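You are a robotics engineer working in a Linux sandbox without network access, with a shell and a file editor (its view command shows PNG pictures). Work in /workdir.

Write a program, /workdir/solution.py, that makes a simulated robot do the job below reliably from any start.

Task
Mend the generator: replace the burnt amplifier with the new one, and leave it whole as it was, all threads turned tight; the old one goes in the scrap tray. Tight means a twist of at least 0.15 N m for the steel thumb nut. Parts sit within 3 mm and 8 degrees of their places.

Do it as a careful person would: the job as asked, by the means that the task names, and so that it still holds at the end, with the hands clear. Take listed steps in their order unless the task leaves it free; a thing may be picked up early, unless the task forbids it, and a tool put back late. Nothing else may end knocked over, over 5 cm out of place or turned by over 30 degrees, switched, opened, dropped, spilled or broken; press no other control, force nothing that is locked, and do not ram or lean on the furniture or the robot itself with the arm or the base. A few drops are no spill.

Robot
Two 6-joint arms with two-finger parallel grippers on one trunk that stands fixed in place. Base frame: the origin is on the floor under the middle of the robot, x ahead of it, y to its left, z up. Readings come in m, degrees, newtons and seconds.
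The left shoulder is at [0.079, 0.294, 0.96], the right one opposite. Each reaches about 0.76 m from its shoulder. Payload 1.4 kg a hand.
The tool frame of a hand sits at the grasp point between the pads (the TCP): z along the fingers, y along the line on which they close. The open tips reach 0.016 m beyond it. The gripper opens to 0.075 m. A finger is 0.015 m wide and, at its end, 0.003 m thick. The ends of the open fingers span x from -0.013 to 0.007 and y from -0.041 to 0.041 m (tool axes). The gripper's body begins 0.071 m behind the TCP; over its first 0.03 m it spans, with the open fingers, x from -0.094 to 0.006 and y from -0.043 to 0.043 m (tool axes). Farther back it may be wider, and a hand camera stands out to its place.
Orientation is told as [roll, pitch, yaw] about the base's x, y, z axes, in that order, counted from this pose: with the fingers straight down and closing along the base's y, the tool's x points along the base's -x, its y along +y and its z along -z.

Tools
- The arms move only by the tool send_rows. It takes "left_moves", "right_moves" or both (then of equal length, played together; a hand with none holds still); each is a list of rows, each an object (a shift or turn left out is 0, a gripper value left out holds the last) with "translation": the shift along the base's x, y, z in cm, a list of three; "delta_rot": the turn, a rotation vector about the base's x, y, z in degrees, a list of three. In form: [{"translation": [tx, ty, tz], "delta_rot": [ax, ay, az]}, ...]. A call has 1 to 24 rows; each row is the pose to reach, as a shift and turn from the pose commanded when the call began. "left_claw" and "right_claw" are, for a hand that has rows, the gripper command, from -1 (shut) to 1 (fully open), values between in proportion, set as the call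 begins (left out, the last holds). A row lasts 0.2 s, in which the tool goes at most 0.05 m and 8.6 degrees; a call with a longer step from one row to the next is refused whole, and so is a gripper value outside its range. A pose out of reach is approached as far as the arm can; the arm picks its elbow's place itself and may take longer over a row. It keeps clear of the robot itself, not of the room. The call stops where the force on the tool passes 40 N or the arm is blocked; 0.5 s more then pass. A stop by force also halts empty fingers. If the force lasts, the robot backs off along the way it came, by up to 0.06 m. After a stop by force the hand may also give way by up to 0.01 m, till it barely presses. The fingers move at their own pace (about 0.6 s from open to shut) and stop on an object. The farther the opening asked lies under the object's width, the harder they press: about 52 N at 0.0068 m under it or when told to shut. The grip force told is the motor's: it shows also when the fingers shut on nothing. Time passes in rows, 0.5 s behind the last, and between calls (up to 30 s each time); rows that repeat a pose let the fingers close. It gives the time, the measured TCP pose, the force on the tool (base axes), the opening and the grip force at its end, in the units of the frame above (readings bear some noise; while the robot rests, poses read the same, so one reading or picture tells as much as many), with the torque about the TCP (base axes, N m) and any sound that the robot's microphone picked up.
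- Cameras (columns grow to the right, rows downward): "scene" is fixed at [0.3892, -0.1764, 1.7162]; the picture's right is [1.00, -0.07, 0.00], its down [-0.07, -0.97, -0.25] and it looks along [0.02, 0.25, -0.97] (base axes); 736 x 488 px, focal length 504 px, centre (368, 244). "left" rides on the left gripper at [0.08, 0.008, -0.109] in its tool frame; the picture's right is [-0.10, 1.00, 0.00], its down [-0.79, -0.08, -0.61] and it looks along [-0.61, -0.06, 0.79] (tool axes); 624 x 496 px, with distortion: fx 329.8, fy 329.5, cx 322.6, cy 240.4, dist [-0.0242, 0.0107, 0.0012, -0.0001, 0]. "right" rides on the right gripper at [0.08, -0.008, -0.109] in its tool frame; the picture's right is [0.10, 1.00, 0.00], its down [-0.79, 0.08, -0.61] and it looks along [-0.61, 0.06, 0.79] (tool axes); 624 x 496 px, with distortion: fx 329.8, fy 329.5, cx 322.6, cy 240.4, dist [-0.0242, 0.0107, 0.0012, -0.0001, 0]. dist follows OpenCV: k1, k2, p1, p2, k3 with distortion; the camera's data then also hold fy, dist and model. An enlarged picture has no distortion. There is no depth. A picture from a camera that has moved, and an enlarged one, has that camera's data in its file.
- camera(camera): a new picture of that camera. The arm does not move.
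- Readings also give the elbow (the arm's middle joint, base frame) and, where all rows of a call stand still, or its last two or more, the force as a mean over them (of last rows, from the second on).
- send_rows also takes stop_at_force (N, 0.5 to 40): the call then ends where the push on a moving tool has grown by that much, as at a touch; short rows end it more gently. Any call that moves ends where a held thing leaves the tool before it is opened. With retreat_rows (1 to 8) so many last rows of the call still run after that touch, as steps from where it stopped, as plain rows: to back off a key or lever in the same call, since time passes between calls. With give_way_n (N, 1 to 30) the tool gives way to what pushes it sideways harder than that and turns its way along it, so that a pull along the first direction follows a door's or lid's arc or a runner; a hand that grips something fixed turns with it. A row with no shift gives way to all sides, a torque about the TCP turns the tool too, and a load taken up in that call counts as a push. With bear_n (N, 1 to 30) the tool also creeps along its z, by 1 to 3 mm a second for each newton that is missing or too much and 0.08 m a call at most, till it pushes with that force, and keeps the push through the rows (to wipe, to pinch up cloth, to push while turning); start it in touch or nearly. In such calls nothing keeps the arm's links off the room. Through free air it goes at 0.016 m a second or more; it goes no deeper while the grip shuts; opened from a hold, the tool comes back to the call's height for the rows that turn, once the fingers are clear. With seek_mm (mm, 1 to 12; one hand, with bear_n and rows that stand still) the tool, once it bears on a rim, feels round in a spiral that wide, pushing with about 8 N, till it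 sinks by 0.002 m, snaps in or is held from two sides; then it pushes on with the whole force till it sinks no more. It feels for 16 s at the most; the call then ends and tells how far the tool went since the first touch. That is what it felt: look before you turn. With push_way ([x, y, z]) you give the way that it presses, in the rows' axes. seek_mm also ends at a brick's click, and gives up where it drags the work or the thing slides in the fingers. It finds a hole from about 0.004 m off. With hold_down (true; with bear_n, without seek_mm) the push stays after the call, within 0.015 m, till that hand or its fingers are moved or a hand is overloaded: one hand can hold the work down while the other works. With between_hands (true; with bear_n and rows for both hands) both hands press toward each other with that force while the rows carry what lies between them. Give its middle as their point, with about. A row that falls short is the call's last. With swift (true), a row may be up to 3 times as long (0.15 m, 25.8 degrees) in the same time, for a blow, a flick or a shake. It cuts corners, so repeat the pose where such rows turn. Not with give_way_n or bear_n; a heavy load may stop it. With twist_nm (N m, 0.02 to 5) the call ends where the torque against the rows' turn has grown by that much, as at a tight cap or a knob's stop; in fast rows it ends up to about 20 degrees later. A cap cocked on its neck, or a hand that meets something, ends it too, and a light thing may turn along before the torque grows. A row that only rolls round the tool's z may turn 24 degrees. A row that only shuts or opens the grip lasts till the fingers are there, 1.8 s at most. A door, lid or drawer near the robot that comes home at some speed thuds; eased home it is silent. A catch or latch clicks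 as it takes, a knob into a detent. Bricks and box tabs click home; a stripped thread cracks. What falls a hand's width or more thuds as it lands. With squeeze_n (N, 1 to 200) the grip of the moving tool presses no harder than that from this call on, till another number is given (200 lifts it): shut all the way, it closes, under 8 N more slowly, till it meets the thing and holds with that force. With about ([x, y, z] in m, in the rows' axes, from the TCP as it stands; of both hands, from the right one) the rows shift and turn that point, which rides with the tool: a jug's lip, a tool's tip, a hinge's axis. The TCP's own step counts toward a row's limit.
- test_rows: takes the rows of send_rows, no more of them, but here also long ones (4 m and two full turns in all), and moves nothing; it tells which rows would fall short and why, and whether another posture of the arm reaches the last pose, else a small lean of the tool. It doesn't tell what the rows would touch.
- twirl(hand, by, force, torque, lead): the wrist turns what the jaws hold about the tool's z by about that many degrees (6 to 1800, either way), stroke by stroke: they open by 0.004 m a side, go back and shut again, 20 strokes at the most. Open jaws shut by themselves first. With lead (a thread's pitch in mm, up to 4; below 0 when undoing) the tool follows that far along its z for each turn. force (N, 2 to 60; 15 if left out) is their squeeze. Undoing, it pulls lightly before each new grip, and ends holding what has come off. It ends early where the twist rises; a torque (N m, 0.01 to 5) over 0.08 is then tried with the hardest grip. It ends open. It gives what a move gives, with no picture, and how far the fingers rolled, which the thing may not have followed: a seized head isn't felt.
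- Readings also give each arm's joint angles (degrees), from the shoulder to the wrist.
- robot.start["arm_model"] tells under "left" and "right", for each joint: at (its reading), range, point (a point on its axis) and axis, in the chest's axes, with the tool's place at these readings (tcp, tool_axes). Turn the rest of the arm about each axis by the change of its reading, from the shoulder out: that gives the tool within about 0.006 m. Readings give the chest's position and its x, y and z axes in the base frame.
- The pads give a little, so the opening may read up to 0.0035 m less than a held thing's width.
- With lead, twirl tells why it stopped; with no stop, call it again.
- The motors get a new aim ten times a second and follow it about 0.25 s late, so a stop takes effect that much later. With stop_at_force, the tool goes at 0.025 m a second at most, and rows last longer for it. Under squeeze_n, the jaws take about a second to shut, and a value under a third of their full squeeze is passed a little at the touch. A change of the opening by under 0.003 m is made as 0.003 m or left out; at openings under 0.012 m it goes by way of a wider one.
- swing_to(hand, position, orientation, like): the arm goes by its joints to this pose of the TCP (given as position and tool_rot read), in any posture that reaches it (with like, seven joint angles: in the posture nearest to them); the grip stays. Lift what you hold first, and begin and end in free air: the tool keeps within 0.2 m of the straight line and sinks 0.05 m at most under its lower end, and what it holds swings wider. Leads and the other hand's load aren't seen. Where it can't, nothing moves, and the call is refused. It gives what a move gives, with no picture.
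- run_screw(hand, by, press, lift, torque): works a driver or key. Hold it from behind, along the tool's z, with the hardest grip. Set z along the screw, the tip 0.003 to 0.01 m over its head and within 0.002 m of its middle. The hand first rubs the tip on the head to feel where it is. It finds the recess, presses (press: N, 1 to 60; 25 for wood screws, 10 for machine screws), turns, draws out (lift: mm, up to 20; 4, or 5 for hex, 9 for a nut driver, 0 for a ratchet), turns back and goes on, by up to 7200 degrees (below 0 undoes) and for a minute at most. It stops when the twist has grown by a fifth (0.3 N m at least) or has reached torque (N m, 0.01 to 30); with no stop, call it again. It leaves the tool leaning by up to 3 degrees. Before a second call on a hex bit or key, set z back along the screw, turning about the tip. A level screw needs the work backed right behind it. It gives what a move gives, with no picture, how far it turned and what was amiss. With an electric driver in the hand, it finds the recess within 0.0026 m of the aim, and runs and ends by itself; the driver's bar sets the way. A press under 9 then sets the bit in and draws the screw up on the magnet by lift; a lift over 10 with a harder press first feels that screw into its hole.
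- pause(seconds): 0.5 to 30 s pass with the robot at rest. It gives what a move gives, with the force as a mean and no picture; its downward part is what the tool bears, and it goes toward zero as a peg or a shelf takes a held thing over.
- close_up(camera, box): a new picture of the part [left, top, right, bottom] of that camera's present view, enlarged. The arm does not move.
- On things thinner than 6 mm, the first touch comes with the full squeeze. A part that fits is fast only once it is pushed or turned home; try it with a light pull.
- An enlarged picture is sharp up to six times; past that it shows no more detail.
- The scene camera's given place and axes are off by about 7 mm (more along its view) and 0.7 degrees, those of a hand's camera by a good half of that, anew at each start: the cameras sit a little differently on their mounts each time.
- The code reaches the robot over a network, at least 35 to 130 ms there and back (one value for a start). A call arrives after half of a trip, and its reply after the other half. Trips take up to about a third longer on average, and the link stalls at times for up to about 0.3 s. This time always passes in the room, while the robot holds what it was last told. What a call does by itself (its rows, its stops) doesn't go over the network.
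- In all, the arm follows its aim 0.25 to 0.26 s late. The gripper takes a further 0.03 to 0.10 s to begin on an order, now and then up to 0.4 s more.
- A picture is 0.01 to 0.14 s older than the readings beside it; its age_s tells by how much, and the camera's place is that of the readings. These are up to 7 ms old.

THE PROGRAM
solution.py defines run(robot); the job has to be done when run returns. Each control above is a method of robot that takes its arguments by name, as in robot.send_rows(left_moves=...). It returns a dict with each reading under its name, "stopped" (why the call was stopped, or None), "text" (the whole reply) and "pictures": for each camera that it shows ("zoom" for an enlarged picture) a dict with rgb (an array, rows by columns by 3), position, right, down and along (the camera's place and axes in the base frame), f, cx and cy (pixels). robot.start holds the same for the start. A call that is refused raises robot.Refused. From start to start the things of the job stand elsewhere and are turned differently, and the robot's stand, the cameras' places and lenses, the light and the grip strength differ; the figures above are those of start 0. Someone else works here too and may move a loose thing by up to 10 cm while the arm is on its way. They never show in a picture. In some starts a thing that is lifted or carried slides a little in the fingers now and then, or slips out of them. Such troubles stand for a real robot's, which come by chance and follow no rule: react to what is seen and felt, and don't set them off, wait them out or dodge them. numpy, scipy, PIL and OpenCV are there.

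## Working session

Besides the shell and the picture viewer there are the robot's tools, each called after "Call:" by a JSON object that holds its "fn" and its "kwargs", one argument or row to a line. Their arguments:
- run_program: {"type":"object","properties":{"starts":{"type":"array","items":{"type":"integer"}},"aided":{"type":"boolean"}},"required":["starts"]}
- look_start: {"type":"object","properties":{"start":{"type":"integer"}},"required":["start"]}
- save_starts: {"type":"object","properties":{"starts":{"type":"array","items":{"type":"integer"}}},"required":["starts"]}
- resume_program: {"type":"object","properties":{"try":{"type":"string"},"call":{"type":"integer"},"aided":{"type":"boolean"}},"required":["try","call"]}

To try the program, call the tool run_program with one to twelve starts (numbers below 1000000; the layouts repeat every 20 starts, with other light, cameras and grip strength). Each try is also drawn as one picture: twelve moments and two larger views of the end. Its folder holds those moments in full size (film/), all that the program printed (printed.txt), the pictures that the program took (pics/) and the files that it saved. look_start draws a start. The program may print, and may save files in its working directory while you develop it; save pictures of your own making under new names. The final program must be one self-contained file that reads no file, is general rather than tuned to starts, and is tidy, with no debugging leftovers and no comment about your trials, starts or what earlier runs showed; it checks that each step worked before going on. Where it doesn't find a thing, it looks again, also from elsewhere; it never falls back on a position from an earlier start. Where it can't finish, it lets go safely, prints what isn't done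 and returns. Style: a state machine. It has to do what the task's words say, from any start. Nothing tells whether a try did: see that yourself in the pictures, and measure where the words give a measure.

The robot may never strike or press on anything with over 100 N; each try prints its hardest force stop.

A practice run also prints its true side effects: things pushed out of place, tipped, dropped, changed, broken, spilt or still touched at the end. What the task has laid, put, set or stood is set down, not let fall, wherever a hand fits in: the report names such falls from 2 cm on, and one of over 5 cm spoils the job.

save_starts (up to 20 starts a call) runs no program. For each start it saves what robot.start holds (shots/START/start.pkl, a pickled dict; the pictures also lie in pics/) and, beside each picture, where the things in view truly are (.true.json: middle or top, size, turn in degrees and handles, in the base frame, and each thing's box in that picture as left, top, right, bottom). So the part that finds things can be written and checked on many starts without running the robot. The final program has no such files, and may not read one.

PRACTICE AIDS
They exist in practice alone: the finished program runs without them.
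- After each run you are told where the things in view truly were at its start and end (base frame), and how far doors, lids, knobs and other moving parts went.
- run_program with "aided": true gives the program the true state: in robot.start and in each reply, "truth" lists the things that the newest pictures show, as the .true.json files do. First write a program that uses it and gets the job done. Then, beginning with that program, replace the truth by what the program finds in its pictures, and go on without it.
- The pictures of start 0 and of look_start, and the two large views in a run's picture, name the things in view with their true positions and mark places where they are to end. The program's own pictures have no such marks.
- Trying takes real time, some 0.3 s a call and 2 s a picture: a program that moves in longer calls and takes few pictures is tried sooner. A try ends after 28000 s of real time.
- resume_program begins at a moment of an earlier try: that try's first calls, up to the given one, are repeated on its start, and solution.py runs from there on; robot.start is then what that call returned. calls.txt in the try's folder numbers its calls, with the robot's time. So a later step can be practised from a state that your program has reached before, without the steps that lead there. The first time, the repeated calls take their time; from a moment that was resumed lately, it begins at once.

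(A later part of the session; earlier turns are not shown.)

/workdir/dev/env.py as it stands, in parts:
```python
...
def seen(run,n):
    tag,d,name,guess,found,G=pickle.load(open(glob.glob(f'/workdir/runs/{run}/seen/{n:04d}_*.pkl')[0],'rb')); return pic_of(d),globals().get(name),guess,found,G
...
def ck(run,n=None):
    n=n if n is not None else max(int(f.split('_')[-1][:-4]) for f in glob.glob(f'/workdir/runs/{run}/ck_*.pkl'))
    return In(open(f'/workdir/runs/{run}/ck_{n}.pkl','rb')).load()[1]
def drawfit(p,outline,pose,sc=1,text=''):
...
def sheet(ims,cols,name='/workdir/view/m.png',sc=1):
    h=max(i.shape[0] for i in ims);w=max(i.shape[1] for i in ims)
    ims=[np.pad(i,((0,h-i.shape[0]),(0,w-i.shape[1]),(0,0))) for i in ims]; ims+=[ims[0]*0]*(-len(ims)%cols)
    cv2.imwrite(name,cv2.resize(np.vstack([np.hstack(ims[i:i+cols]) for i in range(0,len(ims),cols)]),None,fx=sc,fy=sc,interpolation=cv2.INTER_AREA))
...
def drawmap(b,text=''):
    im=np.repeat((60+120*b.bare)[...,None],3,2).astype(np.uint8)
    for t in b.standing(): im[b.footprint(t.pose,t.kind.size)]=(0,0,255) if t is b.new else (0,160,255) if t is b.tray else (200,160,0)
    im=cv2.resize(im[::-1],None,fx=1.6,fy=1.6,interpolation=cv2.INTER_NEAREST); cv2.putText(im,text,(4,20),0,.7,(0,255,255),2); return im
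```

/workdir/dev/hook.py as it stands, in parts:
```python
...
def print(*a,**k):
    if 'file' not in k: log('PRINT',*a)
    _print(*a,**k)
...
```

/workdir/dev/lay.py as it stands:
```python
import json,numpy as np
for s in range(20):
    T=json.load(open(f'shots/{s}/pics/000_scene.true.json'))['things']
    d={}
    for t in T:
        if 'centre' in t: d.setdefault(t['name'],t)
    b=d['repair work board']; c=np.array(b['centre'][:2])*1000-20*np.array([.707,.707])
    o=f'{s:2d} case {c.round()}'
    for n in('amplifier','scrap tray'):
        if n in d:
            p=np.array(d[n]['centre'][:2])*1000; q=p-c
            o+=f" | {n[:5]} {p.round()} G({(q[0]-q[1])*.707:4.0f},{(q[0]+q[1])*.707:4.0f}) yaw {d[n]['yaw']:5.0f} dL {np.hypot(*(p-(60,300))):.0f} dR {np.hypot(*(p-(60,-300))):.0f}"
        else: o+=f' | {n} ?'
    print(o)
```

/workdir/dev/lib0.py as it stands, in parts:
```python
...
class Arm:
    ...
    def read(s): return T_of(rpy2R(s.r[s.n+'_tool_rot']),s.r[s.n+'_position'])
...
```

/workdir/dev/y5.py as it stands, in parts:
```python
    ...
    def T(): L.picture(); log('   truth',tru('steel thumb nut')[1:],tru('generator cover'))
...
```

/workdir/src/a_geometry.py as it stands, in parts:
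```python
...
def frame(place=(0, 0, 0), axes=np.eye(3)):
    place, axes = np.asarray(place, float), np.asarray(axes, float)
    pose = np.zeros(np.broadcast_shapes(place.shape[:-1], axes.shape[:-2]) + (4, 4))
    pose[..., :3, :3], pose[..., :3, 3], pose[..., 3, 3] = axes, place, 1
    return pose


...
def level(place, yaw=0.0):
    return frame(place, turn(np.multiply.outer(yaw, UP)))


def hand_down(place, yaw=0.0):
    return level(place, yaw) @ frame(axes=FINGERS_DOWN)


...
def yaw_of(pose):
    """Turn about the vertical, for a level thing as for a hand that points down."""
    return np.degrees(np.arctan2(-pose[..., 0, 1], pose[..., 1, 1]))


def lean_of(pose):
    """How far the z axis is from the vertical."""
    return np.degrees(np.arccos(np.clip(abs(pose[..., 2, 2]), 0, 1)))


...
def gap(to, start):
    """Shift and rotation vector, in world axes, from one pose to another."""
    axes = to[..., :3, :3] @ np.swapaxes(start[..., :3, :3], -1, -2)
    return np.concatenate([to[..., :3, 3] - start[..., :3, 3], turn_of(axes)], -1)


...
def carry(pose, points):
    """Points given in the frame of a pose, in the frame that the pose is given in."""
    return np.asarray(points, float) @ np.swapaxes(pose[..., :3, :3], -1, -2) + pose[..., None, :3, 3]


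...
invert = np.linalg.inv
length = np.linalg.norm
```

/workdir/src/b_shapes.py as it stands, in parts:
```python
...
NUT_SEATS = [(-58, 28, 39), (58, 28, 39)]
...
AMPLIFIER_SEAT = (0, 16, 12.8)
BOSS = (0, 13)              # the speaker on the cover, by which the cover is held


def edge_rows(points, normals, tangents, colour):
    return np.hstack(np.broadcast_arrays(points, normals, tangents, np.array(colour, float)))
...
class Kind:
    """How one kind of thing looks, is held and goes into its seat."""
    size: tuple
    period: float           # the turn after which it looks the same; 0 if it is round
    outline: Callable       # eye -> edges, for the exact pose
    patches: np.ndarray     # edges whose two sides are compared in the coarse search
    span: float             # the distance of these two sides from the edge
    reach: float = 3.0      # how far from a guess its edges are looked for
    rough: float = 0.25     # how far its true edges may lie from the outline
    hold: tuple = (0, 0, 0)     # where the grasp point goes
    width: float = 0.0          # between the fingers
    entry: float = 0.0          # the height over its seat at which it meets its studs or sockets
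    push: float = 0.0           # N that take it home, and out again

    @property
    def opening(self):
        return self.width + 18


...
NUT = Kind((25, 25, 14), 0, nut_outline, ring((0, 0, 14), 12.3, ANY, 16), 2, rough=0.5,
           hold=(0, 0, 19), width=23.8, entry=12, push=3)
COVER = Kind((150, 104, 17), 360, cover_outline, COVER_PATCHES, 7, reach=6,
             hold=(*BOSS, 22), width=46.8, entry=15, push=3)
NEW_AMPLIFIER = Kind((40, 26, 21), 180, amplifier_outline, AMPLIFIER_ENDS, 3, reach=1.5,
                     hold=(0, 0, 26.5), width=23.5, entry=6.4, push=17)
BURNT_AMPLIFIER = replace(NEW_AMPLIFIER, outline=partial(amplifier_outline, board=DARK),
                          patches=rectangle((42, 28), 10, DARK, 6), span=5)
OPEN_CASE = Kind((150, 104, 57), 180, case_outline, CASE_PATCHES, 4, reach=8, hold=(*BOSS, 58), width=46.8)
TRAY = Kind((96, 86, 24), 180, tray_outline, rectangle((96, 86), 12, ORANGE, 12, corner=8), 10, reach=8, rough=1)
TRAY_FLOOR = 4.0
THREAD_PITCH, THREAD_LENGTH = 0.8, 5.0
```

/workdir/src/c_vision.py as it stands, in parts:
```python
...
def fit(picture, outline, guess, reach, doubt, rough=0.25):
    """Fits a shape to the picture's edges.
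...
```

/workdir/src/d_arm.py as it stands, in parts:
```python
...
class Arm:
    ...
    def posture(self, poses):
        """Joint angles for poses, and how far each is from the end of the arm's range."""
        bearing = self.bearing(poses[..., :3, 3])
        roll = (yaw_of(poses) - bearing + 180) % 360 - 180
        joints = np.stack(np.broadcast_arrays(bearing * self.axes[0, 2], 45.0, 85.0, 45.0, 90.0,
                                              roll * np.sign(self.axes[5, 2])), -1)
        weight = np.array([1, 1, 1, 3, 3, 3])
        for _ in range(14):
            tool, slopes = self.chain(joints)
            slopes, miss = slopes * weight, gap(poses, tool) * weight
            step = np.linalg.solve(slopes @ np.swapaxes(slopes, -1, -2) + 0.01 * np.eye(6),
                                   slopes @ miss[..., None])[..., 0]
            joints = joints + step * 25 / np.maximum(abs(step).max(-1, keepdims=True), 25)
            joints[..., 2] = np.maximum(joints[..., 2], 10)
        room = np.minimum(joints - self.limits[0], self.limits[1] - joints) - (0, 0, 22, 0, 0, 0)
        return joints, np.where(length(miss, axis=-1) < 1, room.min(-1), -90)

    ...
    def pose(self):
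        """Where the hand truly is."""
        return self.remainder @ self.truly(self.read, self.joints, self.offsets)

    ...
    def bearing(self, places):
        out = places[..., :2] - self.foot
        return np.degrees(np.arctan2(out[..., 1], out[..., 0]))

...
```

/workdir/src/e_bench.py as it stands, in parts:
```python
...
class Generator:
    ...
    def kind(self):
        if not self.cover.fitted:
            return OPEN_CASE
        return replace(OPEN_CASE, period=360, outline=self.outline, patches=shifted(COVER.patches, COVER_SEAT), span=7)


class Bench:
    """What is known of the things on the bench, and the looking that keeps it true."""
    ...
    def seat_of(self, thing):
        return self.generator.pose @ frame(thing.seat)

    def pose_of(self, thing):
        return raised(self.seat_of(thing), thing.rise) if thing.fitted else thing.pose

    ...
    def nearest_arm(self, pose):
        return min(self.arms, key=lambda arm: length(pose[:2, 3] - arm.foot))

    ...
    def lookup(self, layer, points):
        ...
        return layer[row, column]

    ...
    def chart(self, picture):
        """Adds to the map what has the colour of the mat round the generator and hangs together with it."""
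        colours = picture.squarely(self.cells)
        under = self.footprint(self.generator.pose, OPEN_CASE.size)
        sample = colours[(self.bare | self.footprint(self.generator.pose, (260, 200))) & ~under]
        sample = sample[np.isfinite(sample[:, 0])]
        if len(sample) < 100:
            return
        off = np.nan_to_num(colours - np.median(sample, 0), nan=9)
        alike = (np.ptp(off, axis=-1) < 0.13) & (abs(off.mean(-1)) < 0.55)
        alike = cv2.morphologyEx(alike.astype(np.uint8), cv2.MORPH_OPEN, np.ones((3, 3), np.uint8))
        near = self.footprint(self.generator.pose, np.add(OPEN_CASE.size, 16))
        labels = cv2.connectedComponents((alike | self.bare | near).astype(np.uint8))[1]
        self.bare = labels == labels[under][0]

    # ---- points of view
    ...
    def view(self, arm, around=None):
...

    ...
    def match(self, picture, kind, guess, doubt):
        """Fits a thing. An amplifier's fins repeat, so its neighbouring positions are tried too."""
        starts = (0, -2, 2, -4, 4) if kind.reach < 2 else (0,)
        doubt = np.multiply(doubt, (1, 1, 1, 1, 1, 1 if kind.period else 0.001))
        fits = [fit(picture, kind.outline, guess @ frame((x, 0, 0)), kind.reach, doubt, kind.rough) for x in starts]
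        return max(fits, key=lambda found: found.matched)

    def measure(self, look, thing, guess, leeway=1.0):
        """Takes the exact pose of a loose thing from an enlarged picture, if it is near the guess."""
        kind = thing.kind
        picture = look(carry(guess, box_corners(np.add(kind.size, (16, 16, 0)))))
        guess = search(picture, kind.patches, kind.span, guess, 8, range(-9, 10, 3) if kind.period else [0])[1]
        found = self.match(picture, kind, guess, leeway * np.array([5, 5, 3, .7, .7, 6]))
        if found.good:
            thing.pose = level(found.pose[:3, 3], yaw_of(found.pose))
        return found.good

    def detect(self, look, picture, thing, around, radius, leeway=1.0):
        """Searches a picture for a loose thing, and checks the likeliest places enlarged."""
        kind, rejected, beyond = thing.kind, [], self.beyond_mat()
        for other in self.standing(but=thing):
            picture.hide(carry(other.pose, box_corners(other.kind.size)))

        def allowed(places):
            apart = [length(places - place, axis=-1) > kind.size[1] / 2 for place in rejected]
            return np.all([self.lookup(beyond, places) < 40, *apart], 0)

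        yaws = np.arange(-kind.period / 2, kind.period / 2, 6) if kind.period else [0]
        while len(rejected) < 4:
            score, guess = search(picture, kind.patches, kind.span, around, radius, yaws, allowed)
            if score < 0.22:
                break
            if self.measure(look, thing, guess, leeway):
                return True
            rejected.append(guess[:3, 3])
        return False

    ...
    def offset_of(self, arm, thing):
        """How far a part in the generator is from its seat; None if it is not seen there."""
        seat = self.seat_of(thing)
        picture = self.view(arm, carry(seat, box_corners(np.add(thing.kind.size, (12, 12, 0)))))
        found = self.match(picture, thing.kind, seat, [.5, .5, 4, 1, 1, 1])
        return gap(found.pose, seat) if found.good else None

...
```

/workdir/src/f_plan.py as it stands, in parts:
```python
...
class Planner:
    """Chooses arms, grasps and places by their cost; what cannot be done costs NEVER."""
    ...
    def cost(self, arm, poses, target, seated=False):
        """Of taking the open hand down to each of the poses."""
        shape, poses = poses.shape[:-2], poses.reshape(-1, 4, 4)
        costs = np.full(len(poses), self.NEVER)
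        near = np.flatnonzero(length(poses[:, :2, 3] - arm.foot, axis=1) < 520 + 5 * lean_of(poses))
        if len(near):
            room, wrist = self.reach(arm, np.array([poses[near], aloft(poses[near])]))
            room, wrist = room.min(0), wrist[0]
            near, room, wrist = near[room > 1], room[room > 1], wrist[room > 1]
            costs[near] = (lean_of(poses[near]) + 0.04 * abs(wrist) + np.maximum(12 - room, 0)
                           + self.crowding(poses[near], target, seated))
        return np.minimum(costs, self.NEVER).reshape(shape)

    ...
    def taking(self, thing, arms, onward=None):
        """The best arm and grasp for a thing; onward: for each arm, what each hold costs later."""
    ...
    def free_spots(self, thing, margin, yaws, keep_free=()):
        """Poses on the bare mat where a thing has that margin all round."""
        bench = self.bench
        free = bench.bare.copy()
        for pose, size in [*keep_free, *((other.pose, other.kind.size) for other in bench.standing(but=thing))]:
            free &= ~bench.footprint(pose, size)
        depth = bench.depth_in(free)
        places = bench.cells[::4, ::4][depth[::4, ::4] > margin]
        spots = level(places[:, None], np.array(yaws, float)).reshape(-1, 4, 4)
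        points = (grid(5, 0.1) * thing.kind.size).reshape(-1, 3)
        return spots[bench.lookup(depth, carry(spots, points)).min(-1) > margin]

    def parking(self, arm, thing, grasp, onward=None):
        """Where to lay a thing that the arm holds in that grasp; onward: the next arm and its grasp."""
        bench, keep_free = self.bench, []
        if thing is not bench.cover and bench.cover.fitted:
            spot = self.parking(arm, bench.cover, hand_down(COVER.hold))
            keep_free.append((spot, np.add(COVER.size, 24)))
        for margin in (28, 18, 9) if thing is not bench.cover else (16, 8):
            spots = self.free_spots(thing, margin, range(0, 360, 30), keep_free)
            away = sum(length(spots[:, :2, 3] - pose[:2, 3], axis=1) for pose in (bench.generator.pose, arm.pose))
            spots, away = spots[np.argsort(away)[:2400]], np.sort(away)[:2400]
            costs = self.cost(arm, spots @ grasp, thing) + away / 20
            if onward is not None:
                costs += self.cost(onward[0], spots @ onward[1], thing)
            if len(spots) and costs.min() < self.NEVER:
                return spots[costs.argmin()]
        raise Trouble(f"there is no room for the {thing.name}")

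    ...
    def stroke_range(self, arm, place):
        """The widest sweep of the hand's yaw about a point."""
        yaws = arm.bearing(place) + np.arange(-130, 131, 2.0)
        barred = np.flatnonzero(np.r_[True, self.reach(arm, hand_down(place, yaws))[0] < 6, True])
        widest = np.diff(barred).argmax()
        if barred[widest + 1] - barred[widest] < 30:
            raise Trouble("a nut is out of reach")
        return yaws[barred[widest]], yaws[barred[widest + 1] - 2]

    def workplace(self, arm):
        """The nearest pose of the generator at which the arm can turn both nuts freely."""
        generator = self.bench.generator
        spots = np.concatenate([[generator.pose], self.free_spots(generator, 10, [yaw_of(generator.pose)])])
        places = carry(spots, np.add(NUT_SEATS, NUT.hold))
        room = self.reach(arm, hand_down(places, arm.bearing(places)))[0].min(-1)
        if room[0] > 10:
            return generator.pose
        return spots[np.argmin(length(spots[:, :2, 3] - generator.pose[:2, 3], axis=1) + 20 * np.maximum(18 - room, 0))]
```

```bash
cd /workdir; cat > /tmp/q.py <<'E'
exec(open('/workdir/dev/env.py').read())
ims=[]
for run in ('018_start2','018_start19','018_start0','018_start6','017_start14','017_start16','017_start17','017_start3'):
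    try: j=ck(run); ims.append(drawmap(j.bench,run))
    except Exception as e: print(run,e)
sheet(ims,4)
E
python3 /tmp/q.py; python3 dev/lay.py
```

```text
 0 case [407.  89.] | ampli [575.  26.] G( 163,  74) yaw  -145 dL 583 dR 610 | scrap [ 557. -109.] G( 246, -34) yaw    26 dL 644 dR 532
 1 case [371. 124.] | ampli [327. 243.] G(-115,  53) yaw   -16 dL 273 dR 605 | scrap [540.  59.] G( 165,  74) yaw    30 dL 537 dR 599
 2 case [336.  89.] | ampli [ 431. -111.] G( 209, -74) yaw    12 dL 554 dR 416 | scrap [488.  24.] G( 153,  62) yaw  -161 dL 509 dR 537
 3 case [477. 159.] | ampli [472.  28.] G(  89, -96) yaw    95 dL 494 dR 527 | scrap tray ?
 4 case [477. 159.] | ampli [482.  32.] G(  93, -86) yaw    95 dL 500 dR 537 | scrap [611. 100.] G( 136,  53) yaw    43 dL 586 dR 681
 5 case [407.  18.] | ampli [ 464. -147.] G( 157, -76) yaw   -36 dL 603 dR 432 | scrap [ 615. -134.] G( 255,  40) yaw   -45 dL 705 dR 579
 6 case [477.  18.] | ampli [ 474. -141.] G( 110,-114) yaw  -130 dL 605 dR 443 | scrap [ 615. -181.] G( 238, -43) yaw    86 dL 734 dR 568
 7 case [371. 195.] | ampli [523. 108.] G( 169,  46) yaw    36 dL 501 dR 617 | scrap [580.  42.] G( 256,  40) yaw   -45 dL 580 dR 622
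 8 case [442. 195.] | ampli [533. -35.] G( 227, -98) yaw   170 dL 580 dR 542 | scrap [603.  53.] G( 214,  14) yaw   167 dL 597 dR 648
 9 case [371.  53.] | ampli [526.  48.] G( 113, 106) yaw    97 dL 530 dR 582 | scrap [ 440. -181.] G( 214,-116) yaw  -161 dL 613 dR 398
10 case [407.  18.] | ampli [537.  67.] G(  57, 127) yaw   171 dL 531 dR 602 | scrap [ 615. -134.] G( 255,  40) yaw   -45 dL 705 dR 579
11 case [477. 159.] | ampli [450. 311.] G(-127,  89) yaw   -22 dL 390 dR 725 | scrap tray ?
12 case [407.  89.] | ampli [547.  11.] G( 154,  44) yaw   -57 dL 566 dR 578 | scrap [ 566. -117.] G( 258, -33) yaw  -155 dL 656 dR 538
13 case [442. 124.] | ampli [313. 110.] G( -81,-101) yaw    93 dL 316 dR 482 | scrap [651. -28.] G( 255,  40) yaw   -45 dL 676 dR 651
14 case [301. 124.] | ampli [430. -61.] G( 222, -39) yaw   115 dL 517 dR 440 | scrap [472.  87.] G( 147,  95) yaw  -119 dL 464 dR 565
15 case [407.  89.] | ampli [543. 113.] G(  79, 113) yaw   109 dL 518 dR 635 | scrap [615. -64.] G( 255,  39) yaw   -45 dL 664 dR 603
16 case [477.  18.] | ampli [431. 157.] G(-131,  66) yaw   -30 dL 398 dR 589 | scrap [635. -41.] G( 153,  70) yaw   176 dL 669 dR 631
17 case [301. 124.] | ampli [351. 216.] G( -30, 101) yaw   -50 dL 303 dR 592 | scrap [337. -87.] G( 175,-124) yaw   -61 dL 476 dR 349
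18 case [407.  89.] | ampli [506. 140.] G(  34, 106) yaw  -153 dL 474 dR 627 | scrap [615. -64.] G( 255,  39) yaw   -45 dL 664 dR 603
19 case [407.  89.] | ampli [266.  81.] G( -94,-105) yaw   150 dL 301 dR 433 | scrap [615. -64.] G( 255,  39) yaw   -45 dL 664 dR 603
```

View /workdir/view/m.png

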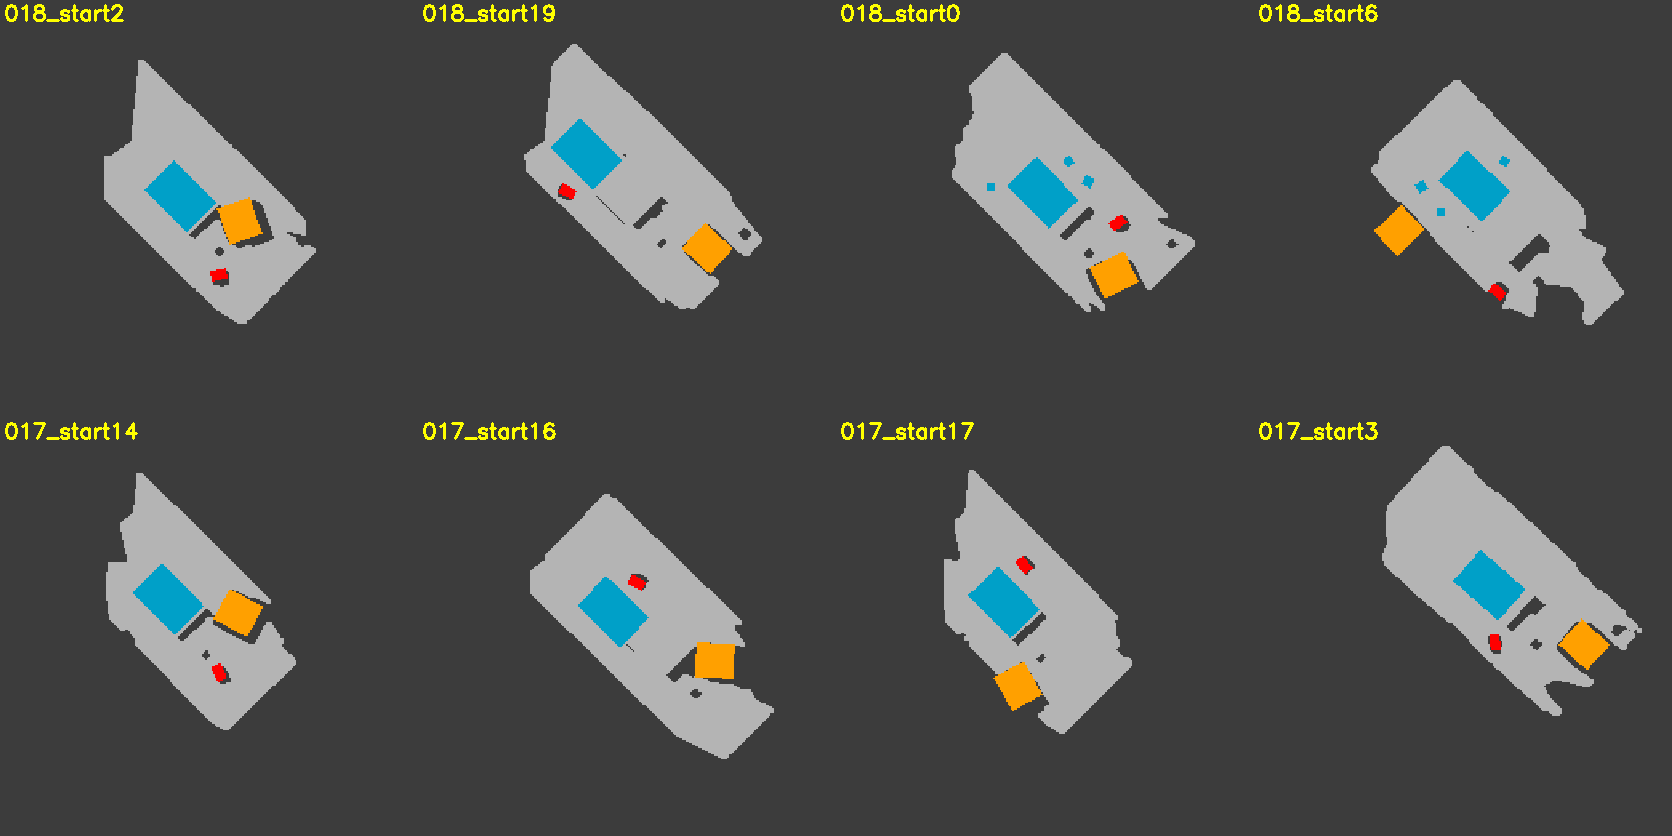

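```bash
cd /workdir; grep -h "measure:" runs/017_*/log.txt runs/018_*/log.txt | cut -c1-150
```

```text
#2       0s  measure: generator True m=0.79 s=1.00 G[-0.   0.   0.  -0.1 -0.6  0. ] d[-1.4 -0.1  3.3]
#12     19s measure: scrap tray True m=0.97 s=0.49 G[147.9 100.7  -0.1  -0.1   0.2  16.9] d[-2.2 -9.5 -0.1]
#13     19s measure: new amplifier True m=0.97 s=1.00 G[220.3 -38.3  -0.5  -0.1   0.1 -19.4] d[ 2.1  0.2 -0.5]
#2       0s  measure: generator False m=0.25 s=1.00 G[713.8 139.3   0.1   1.6  -1.  -43.5] d[ 2.3 -1.7  0.1]
#3       0s  measure: generator False m=0.10 s=1.00 G[217.6 417.5   1.9   1.6  -0.1  -3.4] d[3.1 3.5 1.9]
#4       0s  measure: generator True m=0.99 s=1.00 G[ 0.  -0.   0.   0.2  0.5  0. ] d[ 1.6 -3.5 11.3]
#14     18s measure: scrap tray True m=0.56 s=0.35 G[144.2  63.4  -2.4  -0.    0.   41.1] d[-1.1  1.1 -2.4]
#15     18s measure: new amplifier True m=0.90 s=0.90 G[-131.6   66.     0.8    0.3    0.2   15.9] d[-0.   0.3  0.8]
#2       0s  measure: generator True m=0.97 s=1.00 G[ 0.   0.   0.  -0.3  0.  -0. ] d[ 1.9 -4.2  0.2]
#12     18s measure: scrap tray True m=1.00 s=0.64 G[ 174.5 -121.6   -0.2    0.1    0.2  -15.2] d[-3.  -2.5 -0.2]
#13     18s measure: new amplifier True m=0.95 s=0.79 G[-31.8 100.7  -0.2   0.1  -0.   -4.3] d[-0.8  1.  -0.2]
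#2       0s  measure: generator False m=0.22 s=1.00 G[756.6 237.6  -4.2   3.1   1.2 -38.4] d[ 3.1  2.1 -4.2]
#3       0s  measure: generator False m=0.09 s=1.00 G[674.8 287.6   6.9  -1.7  -0.1 163. ] d[-5.2 -7.4  6.9]
#4       0s  measure: generator False m=0.17 s=1.00 G[ 637.1  403.6   -1.1    0.3   -4.5 -145.3] d[-0.9 -3.4 -1.1]
#8       8s  measure: generator True m=0.58 s=0.72 G[ 0.  -0.   0.  -0.5 -0.7  0. ] d[ 1.9  1.  -0.5]
#17     23s measure: scrap tray True m=0.64 s=1.00 G[256.3  52.5  -2.7  -0.   -0.1   0.3] d[-2.4  6.4 -2.7]
#18     23s measure: new amplifier True m=0.85 s=1.00 G[ 88.8 -94.9  -0.6   0.1   0.4 -39.6] d[ 1.6  1.1 -0.6]
#2       0s  measure: generator True m=0.77 s=1.00 G[ 0.   0.   0.  -0.5 -0.5  0. ] d[11.4 -1.5 -5.2]
#12     18s measure: scrap tray True m=0.98 s=0.69 G[247.1 -33.7  -8.3  -2.2   2.7  39.4] d[  8.8 -16.5  -8.3]
#13     18s measure: new amplifier True m=0.77 s=1.00 G[ 110.  -112.1    0.    -0.2    0.    94.9] d[-1.2 -0.5  0. ]
#2       0s  measure: generator False m=0.12 s=1.00 G[684.1 160.6  -6.   -1.   -1.5 -51.3] d[ 4.1  2.1 -6. ]
#3       0s  measure: generator True m=0.87 s=1.00 G[ 0.   0.   0.   0.4 -0.4 -0. ] d[-1.2 -7.2 15.5]
#13     18s measure: scrap tray True m=0.68 s=0.96 G[248.6 -22.6  -1.2   0.1   0.1  71.3] d[ 2.3  0.8 -1.2]
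#14     18s measure: new amplifier False m=0.25 s=1.00 G[197.4 -48.3   1.5  -0.   -0.   71.3] d[-0.5  2.4  1.5]
#15     18s measure: new amplifier False m=1.00 s=0.10 G[159.5  75.4   0.9   0.1   0.1  80.3] d[4.9 1.1 0.9]
#18     24s measure: new amplifier True m=0.86 s=1.00 G[162.9  75.6   0.3  -0.3  -0.1  79.6] d[-1.6  1.9  0.3]
#2       0s  measure: generator False m=0.20 s=1.00 G[630.8 200.9   3.7   1.    0.2 -49.3] d[ 3.3 -6.6  3.7]
#3       0s  measure: generator True m=0.88 s=1.00 G[-0.   0.   0.   0.1  0.3  0. ] d[ 1.  -0.1 -6.8]
#13     18s measure: scrap tray True m=0.70 s=0.72 G[255.1  40.6  -1.    1.3  -0.3   2.3] d[-4.7 11.9 -1. ]
#16     23s measure: new amplifier True m=0.88 s=1.00 G[ -93.3 -104.    -0.1   -0.2   -0.3   15.1] d[ 1.   0.6 -0.1]
#2       0s  measure: generator True m=0.90 s=1.00 G[ 0.   0.   0.  -0.3 -0.4  0. ] d[-2.3  4.6 -3.6]
#12     18s measure: scrap tray False m=0.31 s=0.58 G[157.5  62.2  -1.8  -0.1  -0.  -39.9] d[-1.5 -4.1 -1.8]
#13     18s measure: scrap tray False m=0.15 s=1.00 G[ 88.9 182.6  -4.6  -0.1   0.2   3.3] d[ -5.6 -15.2  -4.6]
#14     18s measure: scrap tray False m=0.05 s=0.77 G[127.9 222.7   0.2  -0.   -0.   56.6] d[5.3 0.9 0.2]
#15     18s measure: scrap tray False m=0.10 s=0.78 G[125.4  33.    1.4   0.   -0.   28.6] d[ 0.1 -7.2  1.4]
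#16     18s measure: new amplifier True m=0.88 s=1.00 G[206.6 -72.3   0.9  -0.1   0.2  56.8] d[-0.3 -0.7  0.9]
#19     23s measure: scrap tray True m=0.73 s=1.00 G[149.4  59.9  14.9   0.2   0.  -25.9] d[-8.9  5.  14.9]
#2       0s  measure: generator True m=0.77 s=1.00 G[ 0.   0.   0.  -0.5 -0.5  0. ] d[11.4 -1.5 -5.1]
#12     17s measure: scrap tray False m=0.51 s=0.76 G[237.1 -21.6  -9.3  -1.1   3.1  41.4] d[10.6  4.2 -9.3]
#13     17s measure: scrap tray False m=0.07 s=0.88 G[ 22.7 212.1  -2.1   0.    0.   81.1] d[-4.5  5.7 -2.1]
#14     17s measure: scrap tray False m=0.43 s=0.65 G[-73.4 226.6   1.   -0.1   0.6  90.8] d[4.3 5.  1. ]
#15     17s measure: scrap tray False m=0.07 s=0.95 G[-267.   217.2    1.7    0.1   -0.1   74.1] d[ 8.4 -2.   1.7]
#16     17s measure: new amplifier False m=0.50 s=1.00 G[ 110.5 -112.1    0.4   -0.4   -0.4   94.5] d[-0.9 -0.8  0.4]
#17     17s measure: new amplifier False m=0.49 s=1.00 G[ 101.6 -112.9   -0.1   -0.6   -0.3   95. ] d[ 4.4 -1.  -0.1]
#18     17s measure: new amplifier False m=0.12 s=0.88 G[  92.  -131.3    1.9   -0.3    0.2   41.6] d[ 4.  -0.8  1.9]
#19     17s measure: new amplifier False m=0.11 s=1.00 G[ 91.1 -95.4   2.    0.    0.1 -39.1] d[ 0.7 -5.3  2. ]
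#22     25s measure: scrap tray False m=0.33 s=0.46 G[237.7 -24.4   0.7  -0.    0.   -2.5] d[4.1 1.8 0.7]
#23     25s measure: scrap tray False m=0.40 s=1.00 G[   2.  -190.7   -5.8    1.    -0.7   89.9] d[-9.2 -8.6 -5.8]
#24     25s measure: scrap tray True m=0.67 s=0.73 G[-164.8 -190.3   -5.4    1.    -1.    90. ] d[-9.6 -8.1 -5.4]
#25     25s measure: new amplifier False m=0.19 s=0.86 G[268.2  -3.1  -0.9   0.2   0.6 130.3] d[ 1.   3.  -0.9]
#26     25s measure: new amplifier False m=0.07 s=0.81 G[256.1  -1.6   0.8   0.4  -0.5  54. ] d[ 2.7 -0.7  0.8]
#27     25s measure: new amplifier True m=0.58 s=0.38 G[ 115.7 -119.9   -0.4    1.    -0.1    6.1] d[ 0.2 -4.  -0.4]
```

```bash
cd /workdir; cat dev/sv.py; cat > /tmp/q.py <<'E'
exec(open('/workdir/dev/env.py').read())
ims=[]
for run,n in (('018_start6',12),('018_start6',24),('017_start16',14),('018_start0',13),('018_start2',12),('018_start2',19),('018_start19',13),('018_start6',16),('018_start6',27)):
    p,k,g,f,G=seen(run,n); ims.append(drawfit(p,k.outline,f,1,f'{run} {n}'))
sheet(ims,3,sc=.85)
E
python3 /tmp/q.py
```

```text
exec(open('/workdir/dev/env.py').read())
# sv.py RUN n n n ... : the fits of these calls
run=sys.argv[1]; ims=[]
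for n in sys.argv[2:]:
    if '/' in n: run,n=n.split('/')
    p,k,g,f,G=seen(run,int(n)); ims.append(drawfit(p,k and k.outline,f,text=n))
c=min(len(ims),4 if len(ims)>6 else 3); sheet(ims,c,sc=min(1,1500/c/624))
```

View /workdir/view/m.png

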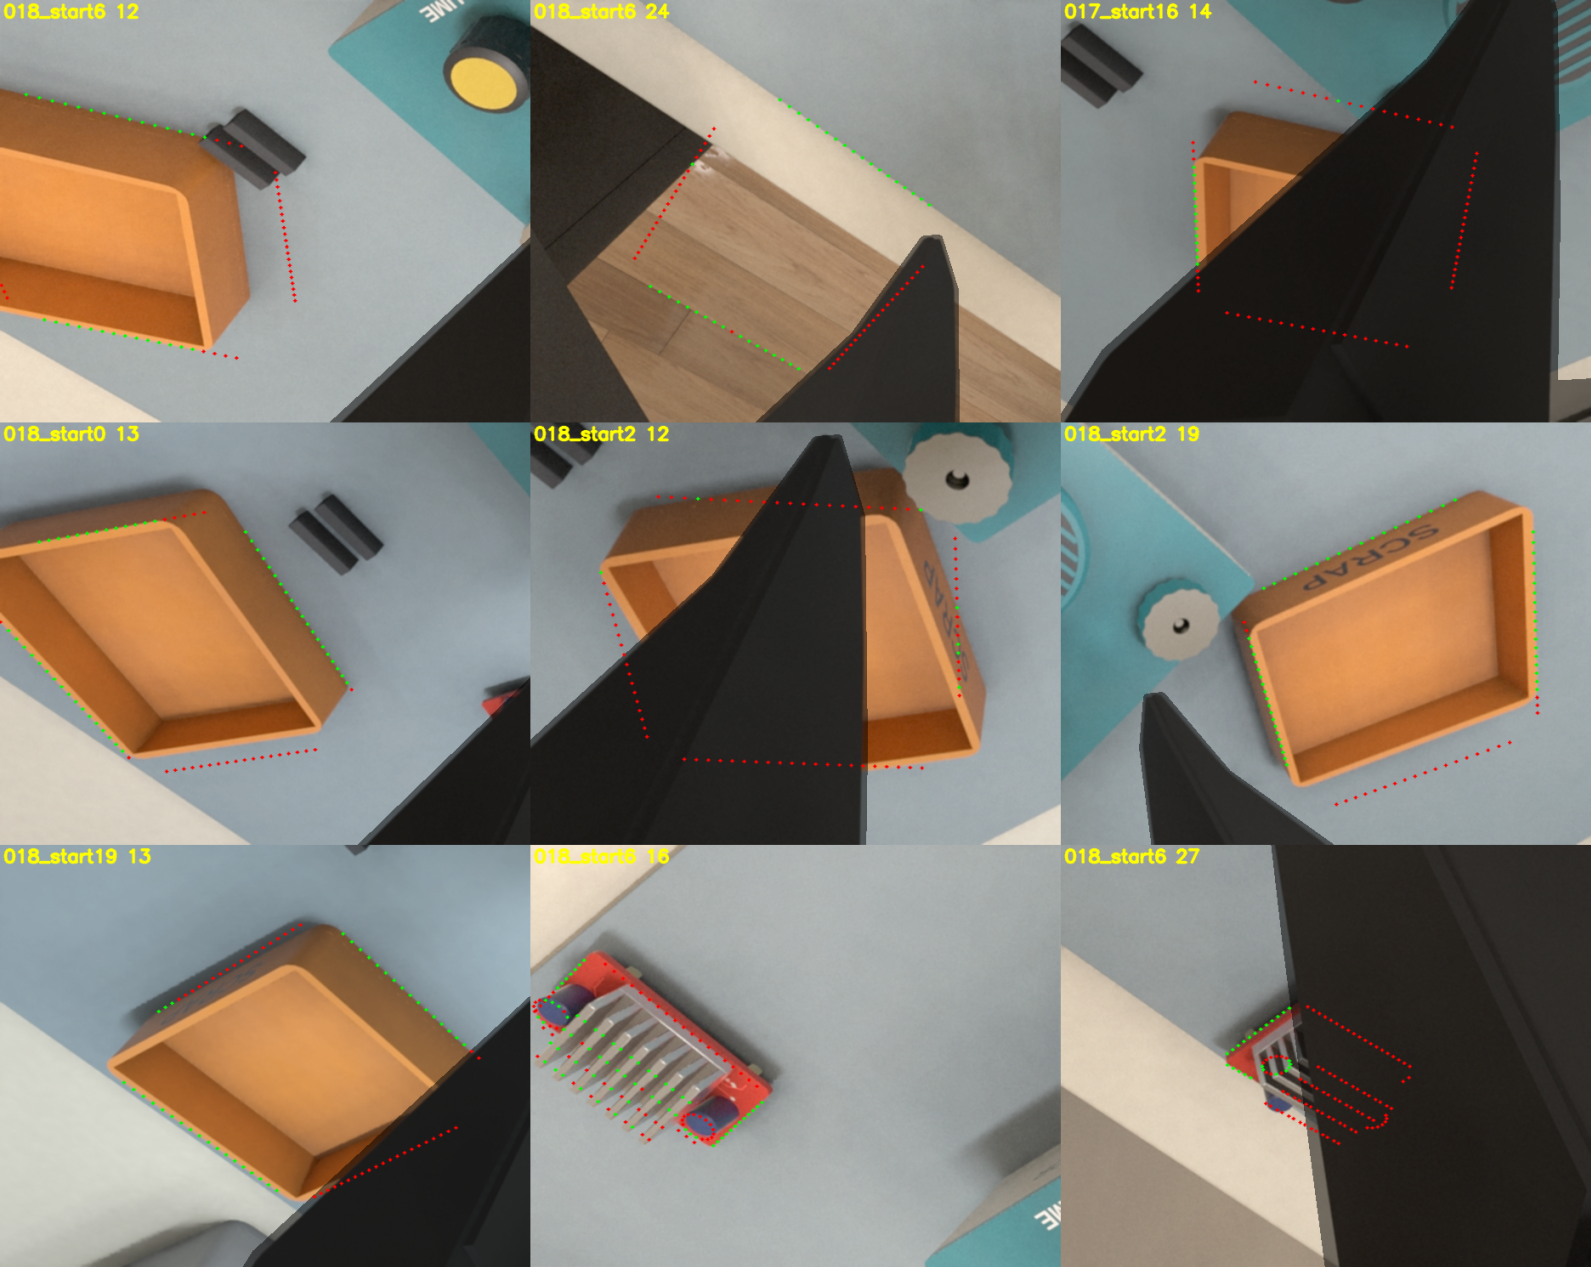

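```bash
cd /workdir; python3 - <<'E'
def sub(p,*pairs):
    s=open(p).read()
    for a,b in pairs:
        assert s.count(a)==1,(p,a,s.count(a))
        s=s.replace(a,b)
    open(p,'w').write(s)
sub('src/b_shapes.py',
("""    hold: tuple = (0, 0, 0)     # where the grasp point goes
""","""    aliases: tuple = ((0, 0, 0),)   # shifts and turns by which a coarse search may be misled
    likeness: float = 0.55      # the share of its edges that must match when it is searched for
    hold: tuple = (0, 0, 0)     # where the grasp point goes
"""),
("""    push: float = 0.0           # N that take it home, and out again
""","""    rest: float = 0.0           # the height over its seat down to which it can be pushed
    push: float = 0.0           # N that take it there, and out again
"""),
("hold=(0, 0, 19), width=23.8, entry=12, push=3)","hold=(0, 0, 19), width=23.8, entry=12, rest=THREAD_LENGTH, push=3)"),
("""THREAD_PITCH, THREAD_LENGTH = 0.8, 5.0
""",""),
("""BOSS = (0, 13)              # the speaker on the cover, by which the cover is held
""","""BOSS = (0, 13)              # the speaker on the cover, by which the cover is held
THREAD_PITCH, THREAD_LENGTH = 0.8, 5.0
TRAY_FLOOR = 4.0
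"""),
("""10, reach=8, rough=1)
TRAY_FLOOR = 4.0
""","""10,
            reach=8, rough=1, aliases=tuple(product((0, -9, 9), (0, -9, 9), (0, 90))), likeness=0.8)
"""),
("3, reach=1.5,\n","3, reach=1.5,\n                     aliases=tuple((x, 0, 0) for x in (0, -2, 2, -4, 4)),\n"),
)
sub('src/e_bench.py',
('''        """Fits a thing. An amplifier's fins repeat, so its neighbouring positions are tried too."""
        starts = (0, -2, 2, -4, 4) if kind.reach < 2 else (0,)
        doubt = np.multiply(doubt, (1, 1, 1, 1, 1, 1 if kind.period else 0.001))
        fits = [fit(picture, kind.outline, guess @ frame((x, 0, 0)), kind.reach, doubt, kind.rough) for x in starts]
''','''        """The best fit of a thing from a guess and from its aliases."""
        doubt = np.multiply(doubt, (1, 1, 1, 1, 1, 1 if kind.period else 0.001))
        fits = [fit(picture, kind.outline, guess @ level((x, y, 0), yaw), kind.reach, doubt, kind.rough)
                for x, y, yaw in kind.aliases]
'''),
('''    def measure(self, look, thing, guess, leeway=1.0):
''','''    def measure(self, look, thing, guess, leeway=1.0, evidence=0.15):
'''),
('''        if found.good:
            thing.pose = level(found.pose[:3, 3], yaw_of(found.pose))
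        return found.good
''','''        sure = found.matched > kind.likeness and found.matched * found.seen > evidence
        if sure:
            thing.pose = level(found.pose[:3, 3], yaw_of(found.pose))
        return sure
'''),
("self.measure(look, thing, guess, leeway):","self.measure(look, thing, guess, leeway, 0.4):"),
("self.lookup(beyond, places) < 40","self.lookup(beyond, places) < 30"),
("""        self.bare = labels == labels[under][0]
""","""        mat = (labels == labels[under][0]).astype(np.uint8)
        self.bare = cv2.morphologyEx(mat, cv2.MORPH_CLOSE, np.ones((3, 3), np.uint8)) > 0
"""),
("""        seat = self.seat_of(thing)
        picture = self.view(arm, carry(seat""","""        seat = self.pose_of(thing)
        picture = self.view(arm, carry(seat"""),
)
sub('src/d_arm.py',("- (0, 0, 22, 0, 0, 0)","- (0, 0, 22, 0, 0, 5)"))
sub('src/f_plan.py',
("""        places = bench.cells[::4, ::4][depth[::4, ::4] > margin]
        spots = level(places[:, None], np.array(yaws, float)).reshape(-1, 4, 4)
""","""        every = np.s_[::2, ::2] if thing.kind.size[0] > 100 else np.s_[::4, ::4]
        places = bench.cells[every][depth[every] > margin + min(thing.kind.size[:2]) / 2]
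        spots = level(places[:, None], yaw_of(bench.generator.pose) + np.array(yaws)).reshape(-1, 4, 4)
"""),
("(28, 18, 9) if thing is not bench.cover else (16, 8)","(28, 18, 9) if thing is not bench.cover else (18, 10, 5)"),
("np.maximum(12 - room, 0)","np.maximum(8 - room, 0)"),
("hand_down(place, yaws))[0] < 6","hand_down(place, yaws))[0] < 1"),
("""self.free_spots(generator, 10, [yaw_of(generator.pose)])])
        places = carry(spots, np.add(NUT_SEATS, NUT.hold))
        room = self.reach(arm, hand_down(places, arm.bearing(places)))[0].min(-1)
        if room[0] > 10:
            return generator.pose
        return spots[np.argmin(length(spots[:, :2, 3] - generator.pose[:2, 3], axis=1) + 20 * np.maximum(18 - room, 0))]
""","""self.free_spots(generator, 6, [0])])
        away = length(spots[:, :2, 3] - generator.pose[:2, 3], axis=1)
        spots, away = spots[away < 180], away[away < 180]
        places = carry(spots, np.add(NUT_SEATS, NUT.hold))[:, :, None]
        room = self.reach(arm, hand_down(places, arm.bearing(places) + (-90, 0, 90)))[0].min((1, 2))
        if room[0] > 3:
            return generator.pose
        return spots[np.argmin(away + 20 * np.maximum(12 - room, 0))]
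"""),
)
E
cat > /tmp/q.py <<'E'
exec(open('/workdir/dev/env.py').read())
B=Bench.__new__(Bench)
for run,n in (('018_start6',12),('018_start6',22),('018_start6',24),('017_start16',14),('018_start0',13),('018_start2',12),('018_start2',19),('018_start19',13),('017_start3',17)):
    p,k,g,f,G=seen(run,n); r=B.match(p,k,g,2*np.array([5,5,3,.7,.7,6])); print(run,n,round(r.matched,2),round(r.seen,2),gap(invert(G)@r.pose,np.eye(4)))
for run in ('018_start2','018_start19','018_start0','018_start6','017_start14','017_start16','017_start17','017_start3'):
    ns=sorted(int(f.split('_')[-1][:-4]) for f in glob.glob(f'/workdir/runs/{run}/ck_*.pkl'))
    j=ck(run,ns[1]); b=j.bench; P=Planner(b); G=b.generator.pose
    b.bare=cv2.morphologyEx(b.bare.astype(np.uint8), cv2.MORPH_CLOSE, np.ones((3, 3), np.uint8)) > 0
    f=lambda T:(lambda T:f'G{T[:2,3].round().astype(int)}y{yaw_of(T):.0f}l{lean_of(T):.0f}')(invert(G)@T)
    arm=b.working=b.nearest_arm(G); t0=time.time(); W=P.workplace(arm); b.generator.pose=W
    o=[run,'work',f(W),[np.diff(P.stroke_range(arm,carry(b.seat_of(n),[NUT.hold])[0]))[0].item().__round__() for n in b.nuts]]
    try:
      for t in [*b.knobs,*b.nuts,b.cover]:
        a,h,g=P.taking(t,b.arms); t.fitted=False; t.pose=P.parking(a,t,h); o+=[a.side[0],f(t.pose)]
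    except Trouble as e: o+=[e]
    print(*o,f'{time.time()-t0:.0f}s')
E
python3 /tmp/q.py
```

```text
018_start6 12 0.98 0.67 [247.7 -33.5  -9.4  -2.1   2.6  39.5]
018_start6 22 0.38 0.5 [249.4 -24.5   1.5   0.2  -0.5  41.6]
018_start6 24 0.72 0.74 [-162.6 -175.9   11.4    0.2    2.   179.9]
017_start16 14 1.0 0.26 [146.5  73.1  -0.6   0.    0.2 131. ]
018_start0 13 1.0 0.94 [245.2 -30.8  -0.7   0.3   0.1  71.4]
018_start2 12 0.96 0.6 [151.9  63.4   0.3  -0.   -0.1  64.5]
018_start2 19 1.0 1.0 [153.2  61.7   0.5   0.1  -0.   64.1]
018_start19 13 1.0 0.71 [254.8  41.7  -0.7  -0.   -0.2   0.4]
017_start3 17 1.0 1.0 [254.2  43.4  -1.    0.2   0.4   0.5]
018_start2 work G[0 0]y0l0 [238, 234] l G[-130  -50]y-90l0 l G[-141    6]y0l0 l G[18 96]y0l0 l G[ 74 -97]y0l0 l G[-112  114]y0l0 1s
018_start19 work G[0 0]y0l0 [234, 234] l G[-24  94]y0l0 l G[-13 -98]y0l0 l G[ 33 105]y-60l0 l G[-261   62]y120l0 l G[-148    4]y90l0 2s
018_start0 work G[0 0]y-0l0 [236, 232] l G[ 45 -97]y-30l0 l G[-23 -97]y-0l0 l G[-57  96]y-0l0 l G[-125   95]y-30l0 l G[-148  -40]y-90l0 3s
018_start6 work G[-87 -33]y-0l0 [236, 232] l G[-140   62]y-30l0 l G[-72  64]y30l0 l G[-197   95]y30l0 l G[-265   94]y60l0 l G[-240  -41]y-90l0 2s
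017_start14 work G[0 0]y0l0 [240, 234] l G[ 31 103]y-30l0 l G[111 -89]y0l0 l G[179 -89]y60l0 l G[  32 -101]y0l0 l G[-122   85]y60l0 1s
017_start16 work G[-88 -24]y-0l0 [234, 232] l G[-194   84]y-30l0 l G[-262   85]y60l0 l G[-70  94]y-0l0 l G[-13 105]y90l0 l G[-235  -46]y-90l0 1s
017_start17 work G[0 0]y-0l0 [240, 234] l G[ 27 -95]y-60l0 l G[-121   50]y90l0 l G[37 97]y-0l0 l G[-111  107]y-0l0 l G[178  70]y90l0 1s
017_start3 work G[-19  -1]y0l0 [234, 232] l G[-51 -96]y-60l0 l G[-112   87]y60l0 l G[-55  96]y30l0 l G[-168  101]y0l0 l G[-190  -29]y0l0 4s
```

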